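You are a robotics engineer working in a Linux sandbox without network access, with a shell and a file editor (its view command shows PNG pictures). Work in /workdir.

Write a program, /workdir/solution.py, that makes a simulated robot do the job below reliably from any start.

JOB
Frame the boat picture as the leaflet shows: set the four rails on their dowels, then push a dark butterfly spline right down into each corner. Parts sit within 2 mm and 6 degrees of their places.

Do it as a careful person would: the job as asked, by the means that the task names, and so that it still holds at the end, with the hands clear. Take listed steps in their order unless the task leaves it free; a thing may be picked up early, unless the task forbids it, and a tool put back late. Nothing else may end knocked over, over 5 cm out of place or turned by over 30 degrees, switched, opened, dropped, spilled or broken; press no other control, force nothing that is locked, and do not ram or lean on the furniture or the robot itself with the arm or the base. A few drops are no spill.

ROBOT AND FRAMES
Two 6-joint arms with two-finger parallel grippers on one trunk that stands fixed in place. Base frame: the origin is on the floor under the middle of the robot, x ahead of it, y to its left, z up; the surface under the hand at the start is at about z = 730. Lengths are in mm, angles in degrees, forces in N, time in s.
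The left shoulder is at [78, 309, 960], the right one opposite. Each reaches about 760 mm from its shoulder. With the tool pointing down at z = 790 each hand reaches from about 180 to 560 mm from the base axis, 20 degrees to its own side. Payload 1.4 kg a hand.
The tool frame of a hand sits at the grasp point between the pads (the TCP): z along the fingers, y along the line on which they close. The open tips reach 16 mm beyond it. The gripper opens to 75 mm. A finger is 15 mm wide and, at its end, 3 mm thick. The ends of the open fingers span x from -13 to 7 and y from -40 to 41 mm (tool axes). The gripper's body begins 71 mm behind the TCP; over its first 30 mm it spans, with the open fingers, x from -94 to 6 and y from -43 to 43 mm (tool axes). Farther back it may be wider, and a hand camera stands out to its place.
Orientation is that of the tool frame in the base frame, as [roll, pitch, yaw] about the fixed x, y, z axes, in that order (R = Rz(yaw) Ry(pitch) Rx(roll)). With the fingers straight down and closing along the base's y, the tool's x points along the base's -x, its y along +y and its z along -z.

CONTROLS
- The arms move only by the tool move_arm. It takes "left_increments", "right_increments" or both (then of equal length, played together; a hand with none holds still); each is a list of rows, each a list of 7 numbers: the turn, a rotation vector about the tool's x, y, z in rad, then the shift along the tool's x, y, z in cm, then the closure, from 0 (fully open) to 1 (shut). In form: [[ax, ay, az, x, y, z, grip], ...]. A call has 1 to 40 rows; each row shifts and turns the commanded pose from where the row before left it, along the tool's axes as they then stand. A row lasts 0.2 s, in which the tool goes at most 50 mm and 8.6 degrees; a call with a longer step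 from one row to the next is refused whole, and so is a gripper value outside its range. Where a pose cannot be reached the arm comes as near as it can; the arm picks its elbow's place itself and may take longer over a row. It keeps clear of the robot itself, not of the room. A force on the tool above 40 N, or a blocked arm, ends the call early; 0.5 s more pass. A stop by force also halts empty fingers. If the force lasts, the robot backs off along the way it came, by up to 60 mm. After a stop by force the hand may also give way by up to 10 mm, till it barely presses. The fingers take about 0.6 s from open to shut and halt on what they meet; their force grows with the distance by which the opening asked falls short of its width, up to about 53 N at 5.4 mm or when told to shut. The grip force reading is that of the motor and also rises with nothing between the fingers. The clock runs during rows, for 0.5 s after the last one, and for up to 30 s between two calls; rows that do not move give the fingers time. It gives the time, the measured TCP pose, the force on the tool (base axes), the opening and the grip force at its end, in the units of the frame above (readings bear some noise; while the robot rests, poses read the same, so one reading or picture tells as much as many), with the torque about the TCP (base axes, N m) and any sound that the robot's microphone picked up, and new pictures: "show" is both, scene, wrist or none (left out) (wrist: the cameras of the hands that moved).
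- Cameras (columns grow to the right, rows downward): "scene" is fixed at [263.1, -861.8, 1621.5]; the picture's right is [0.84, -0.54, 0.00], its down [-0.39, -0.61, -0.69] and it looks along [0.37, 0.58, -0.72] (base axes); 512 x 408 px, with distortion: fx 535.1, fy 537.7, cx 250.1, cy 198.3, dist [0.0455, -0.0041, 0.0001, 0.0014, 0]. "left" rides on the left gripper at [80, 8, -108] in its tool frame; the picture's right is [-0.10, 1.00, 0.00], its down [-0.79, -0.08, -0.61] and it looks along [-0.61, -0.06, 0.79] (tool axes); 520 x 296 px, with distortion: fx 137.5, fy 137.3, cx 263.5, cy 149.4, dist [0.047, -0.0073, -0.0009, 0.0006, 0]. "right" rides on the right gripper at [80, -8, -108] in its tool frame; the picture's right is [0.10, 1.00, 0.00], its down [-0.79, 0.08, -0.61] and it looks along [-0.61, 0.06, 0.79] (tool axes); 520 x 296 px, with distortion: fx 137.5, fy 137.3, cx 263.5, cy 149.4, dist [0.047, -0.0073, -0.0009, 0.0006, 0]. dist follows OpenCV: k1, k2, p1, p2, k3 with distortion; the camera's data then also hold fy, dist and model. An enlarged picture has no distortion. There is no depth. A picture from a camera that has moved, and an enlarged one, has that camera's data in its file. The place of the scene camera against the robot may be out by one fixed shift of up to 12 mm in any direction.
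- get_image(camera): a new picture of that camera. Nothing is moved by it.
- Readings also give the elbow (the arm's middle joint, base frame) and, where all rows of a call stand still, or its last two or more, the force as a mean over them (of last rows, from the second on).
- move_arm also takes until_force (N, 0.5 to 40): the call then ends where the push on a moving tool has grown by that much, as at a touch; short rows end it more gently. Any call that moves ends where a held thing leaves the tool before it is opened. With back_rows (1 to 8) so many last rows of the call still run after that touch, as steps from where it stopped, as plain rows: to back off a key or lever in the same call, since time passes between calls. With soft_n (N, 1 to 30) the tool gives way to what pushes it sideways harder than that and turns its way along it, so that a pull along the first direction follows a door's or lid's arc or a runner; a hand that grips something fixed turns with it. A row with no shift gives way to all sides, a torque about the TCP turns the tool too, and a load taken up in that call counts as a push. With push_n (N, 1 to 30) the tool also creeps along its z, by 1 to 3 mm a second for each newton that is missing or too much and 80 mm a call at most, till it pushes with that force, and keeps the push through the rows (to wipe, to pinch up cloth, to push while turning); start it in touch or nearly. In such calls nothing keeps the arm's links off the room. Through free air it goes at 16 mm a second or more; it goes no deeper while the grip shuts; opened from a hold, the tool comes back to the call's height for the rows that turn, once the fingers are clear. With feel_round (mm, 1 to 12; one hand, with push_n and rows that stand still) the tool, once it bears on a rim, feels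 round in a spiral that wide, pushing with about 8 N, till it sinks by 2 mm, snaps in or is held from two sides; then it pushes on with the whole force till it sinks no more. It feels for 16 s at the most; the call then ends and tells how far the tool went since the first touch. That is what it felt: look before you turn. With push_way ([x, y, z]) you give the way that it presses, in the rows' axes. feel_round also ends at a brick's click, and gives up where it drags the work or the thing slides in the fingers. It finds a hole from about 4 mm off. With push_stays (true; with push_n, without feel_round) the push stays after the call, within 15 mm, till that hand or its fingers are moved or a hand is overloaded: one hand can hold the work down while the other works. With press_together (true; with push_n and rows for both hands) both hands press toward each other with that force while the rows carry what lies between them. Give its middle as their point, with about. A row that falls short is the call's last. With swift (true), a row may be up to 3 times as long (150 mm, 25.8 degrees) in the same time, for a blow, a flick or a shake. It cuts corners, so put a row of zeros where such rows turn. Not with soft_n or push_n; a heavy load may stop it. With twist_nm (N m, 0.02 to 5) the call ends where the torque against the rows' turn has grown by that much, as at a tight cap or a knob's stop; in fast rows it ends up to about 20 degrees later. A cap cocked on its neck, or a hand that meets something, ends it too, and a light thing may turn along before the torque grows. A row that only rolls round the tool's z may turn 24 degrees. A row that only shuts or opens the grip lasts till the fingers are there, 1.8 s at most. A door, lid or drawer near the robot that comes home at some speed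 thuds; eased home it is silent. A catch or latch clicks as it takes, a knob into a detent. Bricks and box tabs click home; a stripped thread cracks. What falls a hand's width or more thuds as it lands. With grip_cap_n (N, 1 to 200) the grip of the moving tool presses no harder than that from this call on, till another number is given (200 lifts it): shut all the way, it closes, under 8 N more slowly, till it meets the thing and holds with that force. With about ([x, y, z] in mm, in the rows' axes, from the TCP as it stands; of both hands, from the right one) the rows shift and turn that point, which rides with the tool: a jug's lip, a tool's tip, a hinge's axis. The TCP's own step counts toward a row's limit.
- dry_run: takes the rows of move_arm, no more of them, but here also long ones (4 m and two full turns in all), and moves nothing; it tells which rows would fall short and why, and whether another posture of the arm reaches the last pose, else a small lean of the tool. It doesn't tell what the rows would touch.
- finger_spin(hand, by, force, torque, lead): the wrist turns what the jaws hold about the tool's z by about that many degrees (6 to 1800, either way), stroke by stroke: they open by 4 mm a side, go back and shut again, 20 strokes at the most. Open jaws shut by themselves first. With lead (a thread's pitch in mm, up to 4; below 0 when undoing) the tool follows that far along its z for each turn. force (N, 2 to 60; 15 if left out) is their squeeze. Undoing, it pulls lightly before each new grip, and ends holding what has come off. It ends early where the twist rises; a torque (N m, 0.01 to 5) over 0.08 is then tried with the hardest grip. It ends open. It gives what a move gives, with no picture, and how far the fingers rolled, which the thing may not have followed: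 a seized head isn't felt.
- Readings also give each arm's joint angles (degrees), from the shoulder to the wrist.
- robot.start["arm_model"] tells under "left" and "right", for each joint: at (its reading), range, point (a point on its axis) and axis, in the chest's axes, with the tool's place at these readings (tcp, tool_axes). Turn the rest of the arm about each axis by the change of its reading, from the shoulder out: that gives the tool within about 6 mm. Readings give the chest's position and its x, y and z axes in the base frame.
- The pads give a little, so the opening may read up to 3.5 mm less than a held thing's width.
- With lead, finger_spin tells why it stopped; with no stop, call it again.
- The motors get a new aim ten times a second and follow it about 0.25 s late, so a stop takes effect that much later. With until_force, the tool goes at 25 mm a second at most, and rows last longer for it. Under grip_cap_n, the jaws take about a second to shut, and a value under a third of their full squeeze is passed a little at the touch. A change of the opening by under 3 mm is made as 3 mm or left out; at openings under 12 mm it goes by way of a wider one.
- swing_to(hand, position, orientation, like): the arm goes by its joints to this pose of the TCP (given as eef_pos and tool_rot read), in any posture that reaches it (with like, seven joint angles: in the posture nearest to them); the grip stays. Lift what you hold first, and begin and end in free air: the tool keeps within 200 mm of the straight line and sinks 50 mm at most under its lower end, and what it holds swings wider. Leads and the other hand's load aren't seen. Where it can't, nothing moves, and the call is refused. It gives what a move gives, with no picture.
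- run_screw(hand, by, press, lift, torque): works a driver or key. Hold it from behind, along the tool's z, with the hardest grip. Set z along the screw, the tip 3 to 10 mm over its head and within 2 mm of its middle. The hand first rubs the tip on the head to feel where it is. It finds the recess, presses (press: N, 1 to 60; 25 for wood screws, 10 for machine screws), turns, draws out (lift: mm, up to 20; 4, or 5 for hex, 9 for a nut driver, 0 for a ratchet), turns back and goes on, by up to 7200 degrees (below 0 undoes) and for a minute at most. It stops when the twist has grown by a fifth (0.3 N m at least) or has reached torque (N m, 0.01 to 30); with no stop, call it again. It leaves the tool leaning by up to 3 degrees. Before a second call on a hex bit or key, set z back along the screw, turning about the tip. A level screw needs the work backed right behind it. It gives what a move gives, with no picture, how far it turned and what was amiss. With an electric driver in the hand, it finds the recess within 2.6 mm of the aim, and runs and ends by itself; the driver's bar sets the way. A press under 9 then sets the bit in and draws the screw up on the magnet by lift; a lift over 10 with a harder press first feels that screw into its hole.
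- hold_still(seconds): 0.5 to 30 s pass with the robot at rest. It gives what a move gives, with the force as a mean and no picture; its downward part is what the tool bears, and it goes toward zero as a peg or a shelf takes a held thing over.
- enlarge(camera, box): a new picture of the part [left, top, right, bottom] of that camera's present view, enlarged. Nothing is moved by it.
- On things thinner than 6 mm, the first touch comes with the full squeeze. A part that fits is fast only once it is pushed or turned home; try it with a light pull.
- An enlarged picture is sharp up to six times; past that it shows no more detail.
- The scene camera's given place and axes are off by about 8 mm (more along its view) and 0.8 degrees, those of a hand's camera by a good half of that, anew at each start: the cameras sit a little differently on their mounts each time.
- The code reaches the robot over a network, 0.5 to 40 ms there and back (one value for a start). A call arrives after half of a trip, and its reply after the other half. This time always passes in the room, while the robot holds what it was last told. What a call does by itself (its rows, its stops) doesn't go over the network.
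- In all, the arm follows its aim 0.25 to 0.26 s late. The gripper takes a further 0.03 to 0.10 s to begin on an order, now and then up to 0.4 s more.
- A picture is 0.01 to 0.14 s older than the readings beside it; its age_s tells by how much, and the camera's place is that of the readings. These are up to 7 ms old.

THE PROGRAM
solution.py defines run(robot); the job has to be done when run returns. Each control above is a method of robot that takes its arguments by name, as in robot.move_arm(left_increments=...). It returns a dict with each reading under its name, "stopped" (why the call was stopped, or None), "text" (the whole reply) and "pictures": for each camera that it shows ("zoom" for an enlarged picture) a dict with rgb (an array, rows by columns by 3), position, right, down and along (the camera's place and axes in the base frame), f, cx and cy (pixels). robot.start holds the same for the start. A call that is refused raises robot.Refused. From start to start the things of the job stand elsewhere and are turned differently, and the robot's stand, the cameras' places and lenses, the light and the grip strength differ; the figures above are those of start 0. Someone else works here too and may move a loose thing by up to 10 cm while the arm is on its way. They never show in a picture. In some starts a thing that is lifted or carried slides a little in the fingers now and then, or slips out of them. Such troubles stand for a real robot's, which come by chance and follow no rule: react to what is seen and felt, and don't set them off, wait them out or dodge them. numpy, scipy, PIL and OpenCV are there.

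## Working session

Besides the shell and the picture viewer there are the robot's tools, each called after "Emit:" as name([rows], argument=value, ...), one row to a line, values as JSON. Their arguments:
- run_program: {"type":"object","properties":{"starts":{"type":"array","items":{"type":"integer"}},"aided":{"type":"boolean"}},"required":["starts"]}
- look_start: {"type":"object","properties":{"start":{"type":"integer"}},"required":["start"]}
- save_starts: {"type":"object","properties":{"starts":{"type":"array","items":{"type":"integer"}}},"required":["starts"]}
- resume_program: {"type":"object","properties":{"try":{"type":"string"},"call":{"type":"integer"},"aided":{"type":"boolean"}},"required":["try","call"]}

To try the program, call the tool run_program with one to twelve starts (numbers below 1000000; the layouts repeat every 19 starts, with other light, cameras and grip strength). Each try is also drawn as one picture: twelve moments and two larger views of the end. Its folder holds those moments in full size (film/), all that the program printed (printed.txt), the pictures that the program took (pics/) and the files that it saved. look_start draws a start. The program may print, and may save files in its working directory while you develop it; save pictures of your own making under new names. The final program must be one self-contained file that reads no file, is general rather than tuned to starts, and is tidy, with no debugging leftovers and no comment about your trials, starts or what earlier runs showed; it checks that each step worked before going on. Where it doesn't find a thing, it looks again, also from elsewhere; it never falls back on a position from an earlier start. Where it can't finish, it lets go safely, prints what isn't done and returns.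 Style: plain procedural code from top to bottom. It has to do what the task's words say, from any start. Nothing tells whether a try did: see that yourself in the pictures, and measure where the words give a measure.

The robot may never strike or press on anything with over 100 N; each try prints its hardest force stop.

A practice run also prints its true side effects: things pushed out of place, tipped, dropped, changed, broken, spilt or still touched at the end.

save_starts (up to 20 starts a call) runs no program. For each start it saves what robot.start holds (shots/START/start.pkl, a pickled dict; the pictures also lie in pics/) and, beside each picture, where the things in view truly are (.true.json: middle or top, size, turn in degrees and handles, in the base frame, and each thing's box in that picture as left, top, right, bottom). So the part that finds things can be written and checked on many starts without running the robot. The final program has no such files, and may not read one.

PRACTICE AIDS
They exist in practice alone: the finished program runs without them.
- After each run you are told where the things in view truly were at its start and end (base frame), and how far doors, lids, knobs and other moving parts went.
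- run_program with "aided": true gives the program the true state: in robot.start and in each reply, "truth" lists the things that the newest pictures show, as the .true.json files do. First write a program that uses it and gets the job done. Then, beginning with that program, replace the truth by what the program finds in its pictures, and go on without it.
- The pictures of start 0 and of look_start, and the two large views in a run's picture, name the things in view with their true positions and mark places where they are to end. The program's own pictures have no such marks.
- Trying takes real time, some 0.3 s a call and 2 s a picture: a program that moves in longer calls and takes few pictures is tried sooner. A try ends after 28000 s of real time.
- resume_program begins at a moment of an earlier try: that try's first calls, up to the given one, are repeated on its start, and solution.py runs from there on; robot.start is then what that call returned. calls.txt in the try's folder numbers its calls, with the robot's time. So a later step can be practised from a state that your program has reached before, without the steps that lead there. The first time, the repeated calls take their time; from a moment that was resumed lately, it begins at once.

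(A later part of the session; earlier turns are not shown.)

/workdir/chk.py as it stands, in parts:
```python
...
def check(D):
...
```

```bash
cd /workdir; cat > c58.py <<'E'
from chk import check
check({
449:"375 -8 172|386 69 172,364 -84 -8|280 5 -98,470 -21 82|293 78 -143,478 53 127,457 -93 37,272 -69 -53",
450:"375 12 10|361 88 -170,389 -64 10|470 29 101,280 -5 -80|270 69 -124,453 101 -35,296 -77 146,480 -43 -124",
451:"365 69 -75|439 89 105,290 49 -75|340 162 -165,390 -24 15|412 178 150,269 140 -121,317 -40 150,461 -1 60",
452:"362 18 85|285 24 -95,439 12 85|370 114 175,354 -77 -5|444 105 -50,296 117 41,281 -69 130,428 -80 -140",
453:"389 -27 -3|393 50 177,385 -104 -3|293 -23 -93,485 -32 87|300 51 -138,486 42 -48,292 -97 132,479 -105 -138",
454:"374 42 -174|366 118 -174,383 -35 6|470 52 97,279 32 -84|458 125 -38,273 106 -129,290 -42 141,476 -22 51",
455:"375 -31 -97|298 -22 -97,451 -41 83|387 64 173,362 -127 -7|460 51 -52,314 71 38,437 -132 -142,289 -114 -53",
456:"365 -19 175|372 58 175,359 -96 -4|269 -11 -95,461 -27 85|279 63 -137,464 47 130,266 -85 131,452 -100 -141",
458:"380 45 -83|457 54 97,304 36 -84|369 140 -174,391 -51 6|443 145 -38,296 130 -129,317 -56 -38,464 -39 -128",
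459:"390 64 -133|334 116 -133,447 11 47|456 134 137,325 -7 -43|400 182 -178,508 81 -88,381 -55 2,272 45 -88",
460:"380 35 94|457 40 94,303 29 -86|373 130 -176,387 -61 4|447 132 -41,300 122 -131,313 -64 -40,461 -52 49",
461:"386 -25 -105|311 -5 -105,460 -45 75|410 68 165,361 -118 -15|338 84 -150,481 45 120,291 -96 120,433 -134 -150"})
E
python c58.py; cmp solution.py runs/058_start461/solution.py && echo same; grep -nE "open\(|note\(|#dev|truth|pickle|json|import " solution.py
```

```text
449 worst 0.9 mm 0.2 deg
450 worst 1.1 mm 0.6 deg
451 worst 0.8 mm 1.1 deg
452 worst 0.8 mm 0.7 deg
453 worst 0.8 mm 0.3 deg
454 worst 1.6 mm 0.6 deg
455 worst 1.1 mm 0.7 deg
456 worst 0.7 mm 2.8 deg
458 worst 1.0 mm 0.5 deg
459 worst 1.2 mm 0.2 deg
460 worst 1.1 mm 0.9 deg
461 worst 0.9 mm 0.0 deg
same
6:import functools
7:import itertools
8:import math
9:from types import SimpleNamespace
11:import cv2
12:import numpy as np
13:from scipy.ndimage import gaussian_filter1d
```

Emit:
run_program(starts=[70001,81234,90210,123457,234568,345679,456790,567901,679012,790123,901234,999983])

```text
start 70001: the program ran to its end; ended at 774 s after 716 calls; force stops 0; side effects: none; picture: runs/059_start70001/film.png
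truly, at the start (base frame, mm): boat picture middle [516.0, 19.0, 744.0], turned -90.0 degrees; long rail middle [646.0, 333.0, 746.0], turned 59.0 degrees; short rail middle [488.0, 391.0, 746.0], turned -173.0 degrees; butterfly spline middle [437.0, 295.0, 751.0], turned -23.0 degrees; butterfly spline middle [416.0, 203.0, 751.0], turned 46.0 degrees; long rail middle [604.0, -277.0, 746.0], turned 90.0 degrees; short rail middle [529.0, -267.0, 746.0], turned 93.0 degrees; butterfly spline middle [424.0, -181.0, 751.0], turned 69.0 degrees; butterfly spline middle [454.0, -297.0, 751.0], turned -5.0 degrees; right rail board middle [524.0, -277.0, 734.0], turned -90.0 degrees; left rail board middle [523.0, 297.0, 734.0], turned -96.0 degrees
truly, at the end (base frame, mm): boat picture middle [389.0, -18.0, 744.0], turned -109.0 degrees; long rail middle [316.0, 6.0, 751.0], turned -109.0 degrees; short rail middle [420.0, 73.0, 751.0], turned 161.0 degrees; butterfly spline middle [350.0, 94.0, 756.0], turned -154.0 degrees; butterfly spline middle [489.0, 45.0, 756.0], turned 115.0 degrees; long rail middle [462.0, -44.0, 751.0], turned 71.0 degrees; short rail middle [358.0, -110.0, 751.0], turned -19.0 degrees; butterfly spline middle [289.0, -83.0, 756.0], turned 116.0 degrees; butterfly spline middle [429.0, -131.0, 756.0], turned 26.0 degrees; left rail board middle [523.0, 297.0, 734.0], turned -96.0 degrees; right rail board middle [524.0, -277.0, 734.0], turned -90.0 degrees
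The picture is framed.

start 81234: the program ran to its end; ended at 891 s after 761 calls; force stops 0; side effects: none; picture: runs/059_start81234/film.png
truly, at the start (base frame, mm): boat picture middle [610.0, 62.0, 744.0], turned -5.0 degrees; long rail middle [620.0, 342.0, 746.0], turned -84.0 degrees; short rail middle [547.0, 325.0, 746.0], turned -81.0 degrees; butterfly spline middle [473.0, 328.0, 751.0], turned -26.0 degrees; butterfly spline middle [412.0, 205.0, 736.0], turned -92.0 degrees; long rail middle [611.0, -311.0, 746.0], turned -79.0 degrees; short rail middle [506.0, -314.0, 746.0], turned 98.0 degrees; butterfly spline middle [429.0, -147.0, 751.0], turned -142.0 degrees; butterfly spline middle [445.0, -300.0, 751.0], turned -21.0 degrees; left rail board middle [541.0, 334.0, 734.0], turned -84.0 degrees; right rail board middle [521.0, -263.0, 734.0], turned -92.0 degrees
truly, at the end (base frame, mm): boat picture middle [377.0, 14.0, 744.0], turned 9.0 degrees; long rail middle [365.0, 91.0, 751.0], turned -171.0 degrees; short rail middle [472.0, 30.0, 751.0], turned 99.0 degrees; butterfly spline middle [273.0, 72.0, 756.0], turned -128.0 degrees; butterfly spline middle [457.0, 102.0, 756.0], turned -36.0 degrees; long rail middle [390.0, -61.0, 751.0], turned 9.0 degrees; short rail middle [282.0, -1.0, 751.0], turned -81.0 degrees; butterfly spline middle [297.0, -73.0, 756.0], turned -35.0 degrees; butterfly spline middle [482.0, -43.0, 756.0], turned -126.0 degrees; left rail board middle [541.0, 334.0, 734.0], turned -84.0 degrees; right rail board middle [521.0, -263.0, 734.0], turned -92.0 degrees
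The picture is framed.

start 90210: the program ran to its end; ended at 936 s after 774 calls; force stops 0; side effects: none; picture: runs/059_start90210/film.png
truly, at the start (base frame, mm): boat picture middle [552.0, 92.0, 744.0], turned -150.0 degrees; long rail middle [628.0, 429.0, 746.0], turned -77.0 degrees; short rail middle [557.0, 402.0, 746.0], turned -74.0 degrees; butterfly spline middle [477.0, 414.0, 751.0], turned -67.0 degrees; butterfly spline middle [418.0, 248.0, 742.0], turned -178.0 degrees; long rail middle [625.0, -188.0, 746.0], turned 91.0 degrees; short rail middle [553.0, -238.0, 746.0], turned -77.0 degrees; butterfly spline middle [436.0, -176.0, 751.0], turned 26.0 degrees; butterfly spline middle [475.0, -210.0, 751.0], turned -4.0 degrees; right rail board middle [545.0, -189.0, 734.0], turned -89.0 degrees; left rail board middle [550.0, 411.0, 734.0], turned -77.0 degrees
truly, at the end (base frame, mm): boat picture middle [373.0, 45.0, 744.0], turned -175.0 degrees; long rail middle [366.0, 121.0, 751.0], turned -175.0 degrees; short rail middle [469.0, 54.0, 751.0], turned 96.0 degrees; butterfly spline middle [458.0, 127.0, 756.0], turned -39.0 degrees; butterfly spline middle [274.0, 110.0, 756.0], turned -129.0 degrees; long rail middle [381.0, -32.0, 751.0], turned 5.0 degrees; short rail middle [278.0, 35.0, 751.0], turned -85.0 degrees; butterfly spline middle [287.0, -38.0, 756.0], turned 141.0 degrees; butterfly spline middle [473.0, -20.0, 756.0], turned 50.0 degrees; left rail board middle [550.0, 411.0, 734.0], turned -77.0 degrees; right rail board middle [544.0, -189.0, 734.0], turned -89.0 degrees
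The picture is framed.

start 123457: the program ran to its end; ended at 1024 s after 950 calls; force stops 0; side effects: none; picture: runs/059_start123457/film.png
truly, at the start (base frame, mm): boat picture middle [623.0, 67.0, 744.0], turned -163.0 degrees; long rail middle [659.0, 377.0, 746.0], turned -82.0 degrees; short rail middle [548.0, 348.0, 746.0], turned -93.0 degrees; butterfly spline middle [477.0, 337.0, 751.0], turned 140.0 degrees; butterfly spline middle [446.0, 251.0, 751.0], turned -98.0 degrees; long rail middle [625.0, -296.0, 746.0], turned 119.0 degrees; short rail middle [525.0, -248.0, 746.0], turned 93.0 degrees; butterfly spline middle [427.0, -180.0, 751.0], turned 97.0 degrees; butterfly spline middle [450.0, -278.0, 751.0], turned -5.0 degrees; right rail board middle [520.0, -258.0, 734.0], turned -90.0 degrees; left rail board middle [544.0, 358.0, 734.0], turned -96.0 degrees
truly, at the end (base frame, mm): boat picture middle [382.0, 31.0, 744.0], turned -84.0 degrees; long rail middle [458.0, 39.0, 751.0], turned 96.0 degrees; short rail middle [372.0, 126.0, 751.0], turned -174.0 degrees; butterfly spline middle [446.0, 131.0, 756.0], turned 141.0 degrees; butterfly spline middle [298.0, 115.0, 756.0], turned -129.0 degrees; long rail middle [305.0, 22.0, 751.0], turned -84.0 degrees; short rail middle [392.0, -65.0, 751.0], turned 6.0 degrees; butterfly spline middle [318.0, -70.0, 756.0], turned 141.0 degrees; butterfly spline middle [465.0, -54.0, 756.0], turned -129.0 degrees; left rail board middle [544.0, 358.0, 734.0], turned -96.0 degrees; right rail board middle [520.0, -258.0, 734.0], turned -90.0 degrees
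The picture is framed.

start 234568: the program ran to its end; ended at 855 s after 668 calls; force stops 0; side effects: none; picture: runs/059_start234568/film.png
truly, at the start (base frame, mm): boat picture middle [563.0, 27.0, 744.0], turned 10.0 degrees; long rail middle [663.0, 367.0, 745.0], turned -23.0 degrees; short rail middle [538.0, 322.0, 746.0], turned -76.0 degrees; butterfly spline middle [428.0, 327.0, 751.0], turned -164.0 degrees; butterfly spline middle [455.0, 194.0, 751.0], turned -49.0 degrees; long rail middle [617.0, -268.0, 746.0], turned 77.0 degrees; short rail middle [546.0, -241.0, 746.0], turned 80.0 degrees; butterfly spline middle [460.0, -133.0, 751.0], turned 9.0 degrees; butterfly spline middle [466.0, -254.0, 751.0], turned -18.0 degrees; right rail board middle [539.0, -250.0, 734.0], turned -103.0 degrees; left rail board middle [532.0, 331.0, 734.0], turned -79.0 degrees
truly, at the end (base frame, mm): boat picture middle [374.0, 42.0, 744.0], turned 8.0 degrees; long rail middle [364.0, 118.0, 751.0], turned -173.0 degrees; short rail middle [469.0, 54.0, 751.0], turned 98.0 degrees; butterfly spline middle [456.0, 127.0, 756.0], turned -37.0 degrees; butterfly spline middle [272.0, 103.0, 756.0], turned -127.0 degrees; long rail middle [385.0, -35.0, 751.0], turned 7.0 degrees; short rail middle [279.0, 29.0, 751.0], turned -82.0 degrees; butterfly spline middle [292.0, -44.0, 756.0], turned 144.0 degrees; butterfly spline middle [477.0, -19.0, 756.0], turned 52.0 degrees; left rail board middle [532.0, 331.0, 734.0], turned -79.0 degrees; right rail board middle [539.0, -250.0, 734.0], turned -103.0 degrees
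The picture is framed.

start 345679: the program ran to its end; ended at 1378 s after 1160 calls; force stops 0; side effects: none; picture: runs/059_start345679/film.png
truly, at the start (base frame, mm): boat picture middle [612.0, -2.0, 744.0], turned -161.0 degrees; long rail middle [656.0, 335.0, 746.0], turned -90.0 degrees; short rail middle [581.0, 325.0, 746.0], turned -87.0 degrees; butterfly spline middle [511.0, 411.0, 751.0], turned -176.0 degrees; butterfly spline middle [467.0, 297.0, 751.0], turned 81.0 degrees; long rail middle [656.0, -278.0, 746.0], turned 89.0 degrees; short rail middle [575.0, -237.0, 746.0], turned 101.0 degrees; butterfly spline middle [382.0, -104.0, 742.0], turned 34.0 degrees; butterfly spline middle [410.0, -297.0, 742.0], turned -13.0 degrees; right rail board middle [576.0, -277.0, 734.0], turned -91.0 degrees; left rail board middle [576.0, 335.0, 734.0], turned -90.0 degrees
truly, at the end (base frame, mm): boat picture middle [374.0, -10.0, 744.0], turned 171.0 degrees; long rail middle [362.0, -86.0, 751.0], turned -9.0 degrees; short rail middle [279.0, 5.0, 751.0], turned -99.0 degrees; butterfly spline middle [294.0, 78.0, 756.0], turned 36.0 degrees; butterfly spline middle [479.0, 48.0, 756.0], turned -54.0 degrees; long rail middle [387.0, 66.0, 751.0], turned 171.0 degrees; short rail middle [469.0, -25.0, 751.0], turned 81.0 degrees; butterfly spline middle [454.0, -97.0, 756.0], turned 36.0 degrees; butterfly spline middle [270.0, -69.0, 756.0], turned -54.0 degrees; left rail board middle [576.0, 335.0, 734.0], turned -90.0 degrees; right rail board middle [576.0, -277.0, 734.0], turned -91.0 degrees
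The picture is framed.

start 456790: the program ran to its end; ended at 934 s after 797 calls; force stops 0; side effects: none; picture: runs/059_start456790/film.png
truly, at the start (base frame, mm): boat picture middle [630.0, 65.0, 744.0], turned 17.0 degrees; long rail middle [668.0, 417.0, 745.0], turned -64.0 degrees; short rail middle [535.0, 384.0, 746.0], turned -96.0 degrees; butterfly spline middle [464.0, 464.0, 751.0], turned 63.0 degrees; butterfly spline middle [445.0, 296.0, 751.0], turned 15.0 degrees; long rail middle [615.0, -239.0, 746.0], turned 77.0 degrees; short rail middle [531.0, -260.0, 746.0], turned 71.0 degrees; butterfly spline middle [416.0, -68.0, 741.0], turned -111.0 degrees; butterfly spline middle [464.0, -226.0, 751.0], turned -18.0 degrees; right rail board middle [537.0, -222.0, 734.0], turned -103.0 degrees; left rail board middle [531.0, 394.0, 734.0], turned -99.0 degrees
truly, at the end (base frame, mm): boat picture middle [381.0, 58.0, 744.0], turned 99.0 degrees; long rail middle [457.0, 69.0, 751.0], turned 99.0 degrees; short rail middle [366.0, 153.0, 751.0], turned -172.0 degrees; butterfly spline middle [440.0, 160.0, 756.0], turned 144.0 degrees; butterfly spline middle [293.0, 139.0, 756.0], turned 54.0 degrees; long rail middle [305.0, 46.0, 751.0], turned -81.0 degrees; short rail middle [396.0, -37.0, 751.0], turned 9.0 degrees; butterfly spline middle [468.0, -23.0, 756.0], turned -126.0 degrees; butterfly spline middle [322.0, -45.0, 756.0], turned -36.0 degrees; left rail board middle [531.0, 394.0, 734.0], turned -99.0 degrees; right rail board middle [537.0, -222.0, 734.0], turned -103.0 degrees
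The picture is framed.

start 567901: the program ran to its end; ended at 964 s after 900 calls; force stops 0; side effects: none; picture: runs/059_start567901/film.png
truly, at the start (base frame, mm): boat picture middle [533.0, 29.0, 744.0], turned 154.0 degrees; long rail middle [669.0, 407.0, 746.0], turned 51.0 degrees; short rail middle [554.0, 322.0, 746.0], turned -86.0 degrees; butterfly spline middle [460.0, 413.0, 751.0], turned 161.0 degrees; butterfly spline middle [472.0, 286.0, 751.0], turned -36.0 degrees; long rail middle [655.0, -287.0, 746.0], turned -70.0 degrees; short rail middle [547.0, -247.0, 746.0], turned 93.0 degrees; butterfly spline middle [412.0, -140.0, 741.0], turned 84.0 degrees; butterfly spline middle [472.0, -277.0, 751.0], turned -5.0 degrees; left rail board middle [548.0, 332.0, 734.0], turned -89.0 degrees; right rail board middle [542.0, -257.0, 734.0], turned -90.0 degrees
truly, at the end (base frame, mm): boat picture middle [384.0, 11.0, 744.0], turned -168.0 degrees; long rail middle [367.0, 86.0, 751.0], turned -168.0 degrees; short rail middle [478.0, 32.0, 751.0], turned 102.0 degrees; butterfly spline middle [277.0, 63.0, 756.0], turned 59.0 degrees; butterfly spline middle [459.0, 103.0, 756.0], turned -32.0 degrees; long rail middle [400.0, -64.0, 751.0], turned 13.0 degrees; short rail middle [290.0, -10.0, 751.0], turned -78.0 degrees; butterfly spline middle [491.0, -41.0, 756.0], turned -123.0 degrees; butterfly spline middle [309.0, -82.0, 756.0], turned -32.0 degrees; left rail board middle [548.0, 332.0, 734.0], turned -89.0 degrees; right rail board middle [542.0, -257.0, 734.0], turned -90.0 degrees
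The picture is framed.

start 679012: the program ran to its end; ended at 1012 s after 858 calls; force stops 0; side effects: none; picture: runs/059_start679012/film.png
truly, at the start (base frame, mm): boat picture middle [610.0, 62.0, 744.0], turned -5.0 degrees; long rail middle [620.0, 342.0, 746.0], turned -84.0 degrees; short rail middle [547.0, 325.0, 746.0], turned -81.0 degrees; butterfly spline middle [473.0, 328.0, 751.0], turned -26.0 degrees; butterfly spline middle [412.0, 205.0, 736.0], turned -92.0 degrees; long rail middle [611.0, -310.0, 746.0], turned -79.0 degrees; short rail middle [506.0, -314.0, 746.0], turned 98.0 degrees; butterfly spline middle [429.0, -146.0, 751.0], turned -142.0 degrees; butterfly spline middle [445.0, -300.0, 751.0], turned -21.0 degrees; right rail board middle [521.0, -263.0, 734.0], turned -92.0 degrees; left rail board middle [541.0, 334.0, 734.0], turned -84.0 degrees
truly, at the end (base frame, mm): boat picture middle [381.0, 2.0, 744.0], turned 8.0 degrees; long rail middle [370.0, 78.0, 751.0], turned -172.0 degrees; short rail middle [476.0, 16.0, 751.0], turned 98.0 degrees; butterfly spline middle [279.0, 62.0, 756.0], turned -126.0 degrees; butterfly spline middle [463.0, 88.0, 756.0], turned -37.0 degrees; long rail middle [392.0, -75.0, 751.0], turned 8.0 degrees; short rail middle [286.0, -12.0, 751.0], turned -82.0 degrees; butterfly spline middle [299.0, -85.0, 756.0], turned -36.0 degrees; butterfly spline middle [484.0, -58.0, 756.0], turned -127.0 degrees; left rail board middle [541.0, 334.0, 734.0], turned -84.0 degrees; right rail board middle [521.0, -263.0, 734.0], turned -91.0 degrees
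The picture is framed.

start 790123: the program ran to its end; ended at 798 s after 678 calls; force stops 0; side effects: none; picture: runs/059_start790123/film.png
truly, at the start (base frame, mm): boat picture middle [622.0, 4.0, 744.0], turned -38.0 degrees; long rail middle [615.0, 299.0, 746.0], turned -103.0 degrees; short rail middle [532.0, 330.0, 746.0], turned 89.0 degrees; butterfly spline middle [473.0, 353.0, 751.0], turned -93.0 degrees; butterfly spline middle [422.0, 255.0, 751.0], turned 4.0 degrees; long rail middle [602.0, -361.0, 746.0], turned 60.0 degrees; short rail middle [513.0, -288.0, 746.0], turned 90.0 degrees; butterfly spline middle [425.0, -251.0, 751.0], turned -146.0 degrees; butterfly spline middle [431.0, -350.0, 751.0], turned -111.0 degrees; left rail board middle [537.0, 317.0, 734.0], turned -103.0 degrees; right rail board middle [507.0, -298.0, 734.0], turned -93.0 degrees
truly, at the end (base frame, mm): boat picture middle [389.0, -41.0, 744.0], turned -103.0 degrees; long rail middle [314.0, -23.0, 751.0], turned -103.0 degrees; short rail middle [411.0, 52.0, 751.0], turned 167.0 degrees; butterfly spline middle [339.0, 66.0, 756.0], turned -148.0 degrees; butterfly spline middle [483.0, 32.0, 756.0], turned 121.0 degrees; long rail middle [464.0, -59.0, 751.0], turned 76.0 degrees; short rail middle [367.0, -135.0, 751.0], turned -14.0 degrees; butterfly spline middle [439.0, -149.0, 756.0], turned -149.0 degrees; butterfly spline middle [295.0, -114.0, 756.0], turned -58.0 degrees; left rail board middle [537.0, 317.0, 734.0], turned -103.0 degrees; right rail board middle [507.0, -298.0, 734.0], turned -93.0 degrees
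The picture is framed.

start 901234: the program ran to its end; ended at 905 s after 804 calls; force stops 0; side effects: none; picture: runs/059_start901234/film.png
truly, at the start (base frame, mm): boat picture middle [501.0, 116.0, 744.0], turned -165.0 degrees; long rail middle [603.0, 444.0, 746.0], turned 82.0 degrees; short rail middle [534.0, 393.0, 746.0], turned -77.0 degrees; butterfly spline middle [455.0, 410.0, 751.0], turned -70.0 degrees; butterfly spline middle [455.0, 315.0, 751.0], turned -141.0 degrees; long rail middle [628.0, -190.0, 746.0], turned 90.0 degrees; short rail middle [558.0, -202.0, 746.0], turned -82.0 degrees; butterfly spline middle [409.0, -91.0, 736.0], turned -93.0 degrees; butterfly spline middle [479.0, -185.0, 751.0], turned 179.0 degrees; right rail board middle [548.0, -190.0, 734.0], turned -90.0 degrees; left rail board middle [527.0, 402.0, 734.0], turned -80.0 degrees
truly, at the end (base frame, mm): boat picture middle [390.0, 79.0, 744.0], turned -132.0 degrees; long rail middle [333.0, 131.0, 751.0], turned -133.0 degrees; short rail middle [455.0, 150.0, 751.0], turned 138.0 degrees; butterfly spline middle [398.0, 197.0, 756.0], turned -179.0 degrees; butterfly spline middle [508.0, 97.0, 756.0], turned -87.0 degrees; long rail middle [447.0, 26.0, 751.0], turned 48.0 degrees; short rail middle [325.0, 8.0, 751.0], turned -42.0 degrees; butterfly spline middle [272.0, 61.0, 756.0], turned 93.0 degrees; butterfly spline middle [382.0, -40.0, 756.0], turned 2.0 degrees; left rail board middle [527.0, 402.0, 734.0], turned -80.0 degrees; right rail board middle [548.0, -190.0, 734.0], turned -90.0 degrees
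The picture is framed.

start 999983: the program ran to its end; ended at 887 s after 753 calls; force stops 0; side effects: none; picture: runs/059_start999983/film.png
truly, at the start (base frame, mm): boat picture middle [563.0, 27.0, 744.0], turned 10.0 degrees; long rail middle [663.0, 367.0, 745.0], turned -23.0 degrees; short rail middle [538.0, 322.0, 746.0], turned -76.0 degrees; butterfly spline middle [428.0, 327.0, 751.0], turned -164.0 degrees; butterfly spline middle [455.0, 194.0, 751.0], turned -49.0 degrees; long rail middle [617.0, -268.0, 746.0], turned 77.0 degrees; short rail middle [546.0, -241.0, 746.0], turned 80.0 degrees; butterfly spline middle [460.0, -133.0, 751.0], turned 9.0 degrees; butterfly spline middle [466.0, -254.0, 751.0], turned -18.0 degrees; right rail board middle [539.0, -250.0, 734.0], turned -103.0 degrees; left rail board middle [532.0, 331.0, 734.0], turned -79.0 degrees
truly, at the end (base frame, mm): boat picture middle [373.0, 40.0, 744.0], turned 7.0 degrees; long rail middle [363.0, 117.0, 751.0], turned -173.0 degrees; short rail middle [468.0, 53.0, 751.0], turned 98.0 degrees; butterfly spline middle [455.0, 125.0, 756.0], turned -38.0 degrees; butterfly spline middle [271.0, 102.0, 756.0], turned -128.0 degrees; long rail middle [383.0, -36.0, 751.0], turned 7.0 degrees; short rail middle [278.0, 28.0, 751.0], turned -83.0 degrees; butterfly spline middle [290.0, -45.0, 756.0], turned -37.0 degrees; butterfly spline middle [476.0, -21.0, 756.0], turned 52.0 degrees; left rail board middle [532.0, 331.0, 734.0], turned -79.0 degrees; right rail board middle [539.0, -250.0, 734.0], turned -103.0 degrees
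The picture is framed.
```

```bash
cd /workdir; cat > c59.py <<'E'
from chk import check
check({
70001:"389 -18 -109|316 6 -109,462 -44 71|420 73 161,358 -110 -19|350 94 -154,489 45 115,289 -83 116,429 -131 26",
81234:"377 14 9|365 91 -171,390 -61 9|472 30 99,282 -1 -81|273 72 -128,457 102 -36,297 -73 -35,482 -43 -126",
90210:"373 45 -175|366 121 -175,381 -32 5|469 54 96,278 35 -85|458 127 -39,274 110 -129,287 -38 141,473 -20 50",
123457:"382 31 -84|458 39 96,305 22 -84|372 126 -174,392 -65 6|446 131 141,298 115 -129,318 -70 141,465 -54 -129",
234568:"374 42 8|364 118 -173,385 -35 7|469 54 98,279 29 -82|456 127 -37,272 103 -127,292 -44 144,477 -19 52",
345679:"374 -10 171|362 -86 -9,387 66 171|279 5 -99,469 -25 81|294 78 36,479 48 -54,454 -97 36,270 -69 -54",
456790:"381 58 99|457 69 99,305 46 -81|366 153 -172,396 -37 9|440 160 144,293 139 54,468 -23 -126,322 -45 -36",
567901:"384 11 -168|367 86 -168,400 -64 13|478 32 102,290 -10 -78|277 63 59,459 103 -32,491 -41 -123,309 -82 -32",
679012:"381 2 8|370 78 -172,392 -75 8|476 16 98,286 -12 -82|279 62 -126,463 88 -37,299 -85 -36,484 -58 -127",
790123:"389 -41 -103|314 -23 -103,464 -59 76|411 52 167,367 -135 -14|339 66 -148,483 32 121,439 -149 -149,295 -114 -58",
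901234:"390 79 -132|333 131 -133,447 26 48|455 150 138,325 8 -42|398 197 -179,508 97 -87,272 61 93,382 -40 2",
999983:"373 40 7|363 117 -173,383 -36 7|468 53 98,278 28 -83|455 125 -38,271 102 -128,290 -45 -37,476 -21 52"})
E
python c59.py; grep -c slipped runs/05[6-9]_*/printed.txt | grep -v ':0'; cat runs/05[6-9]_*/printed.txt | sort | uniq -c
```

```text
70001 worst 1.2 mm 1.1 deg
81234 worst 1.4 mm 2.4 deg
90210 worst 1.0 mm 0.5 deg
123457 worst 0.8 mm 0.2 deg
234568 worst 1.0 mm 1.3 deg
345679 worst 1.2 mm 0.4 deg
456790 worst 1.1 mm 0.6 deg
567901 worst 0.7 mm 1.5 deg
679012 worst 0.8 mm 0.9 deg
790123 worst 0.8 mm 0.6 deg
901234 worst 1.0 mm 1.5 deg
999983 worst 1.2 mm 0.5 deg
runs/056_start432/printed.txt:2
runs/056_start434/printed.txt:1
runs/056_start435/printed.txt:1
runs/057_start443/printed.txt:2
runs/057_start444/printed.txt:1
runs/057_start446/printed.txt:1
runs/057_start448/printed.txt:1
runs/058_start460/printed.txt:1
runs/058_start461/printed.txt:1
      6 A long rail slipped out of the left hand.
      1 A long rail slipped out of the right hand.
      1 A short rail slipped out of the left hand.
      3 A short rail slipped out of the right hand.
     48 The picture is framed.
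```

View /workdir/runs/059_start345679/film.png

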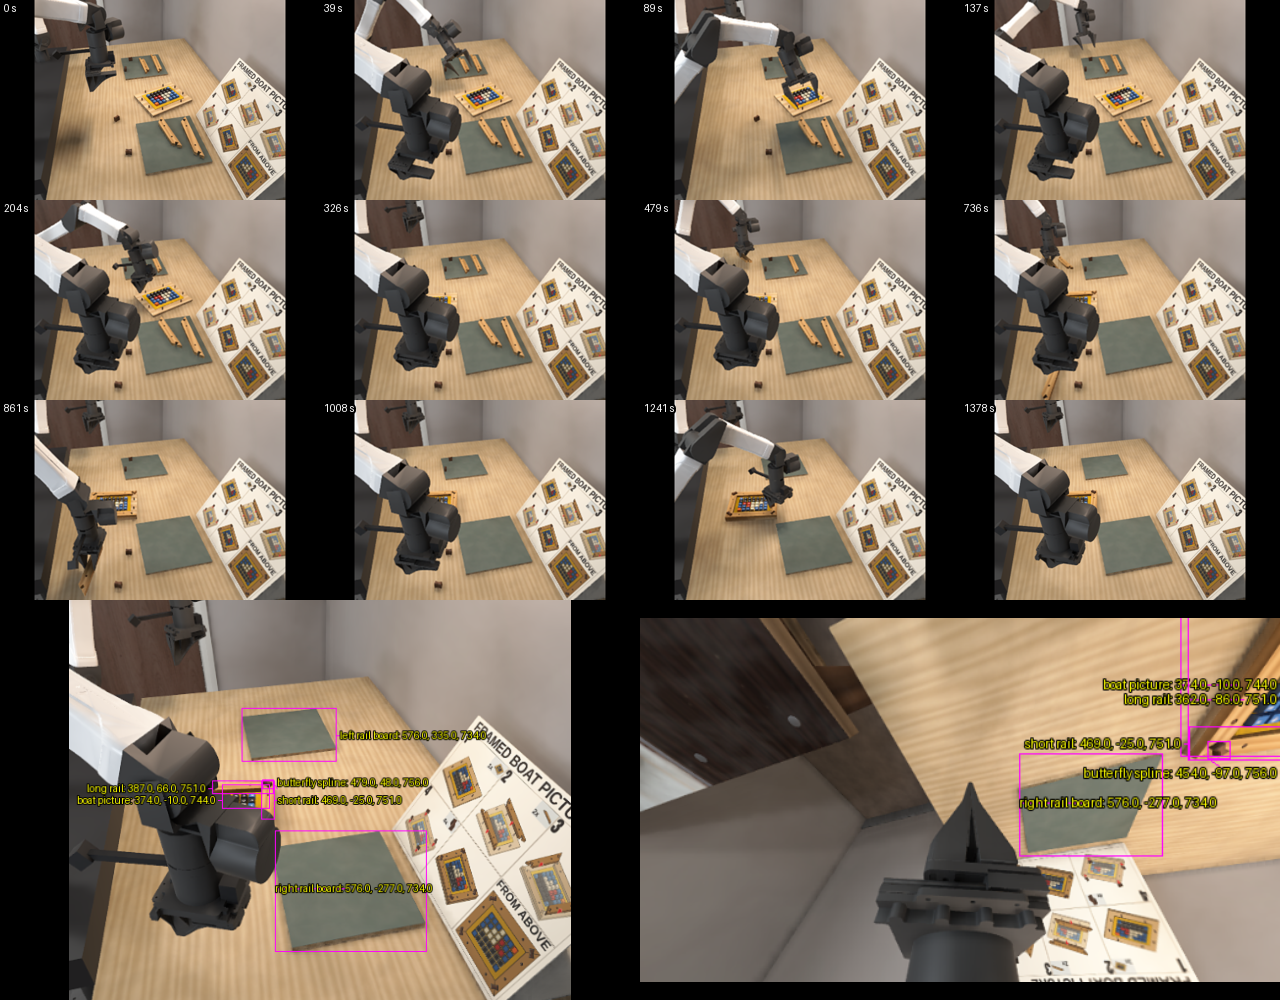

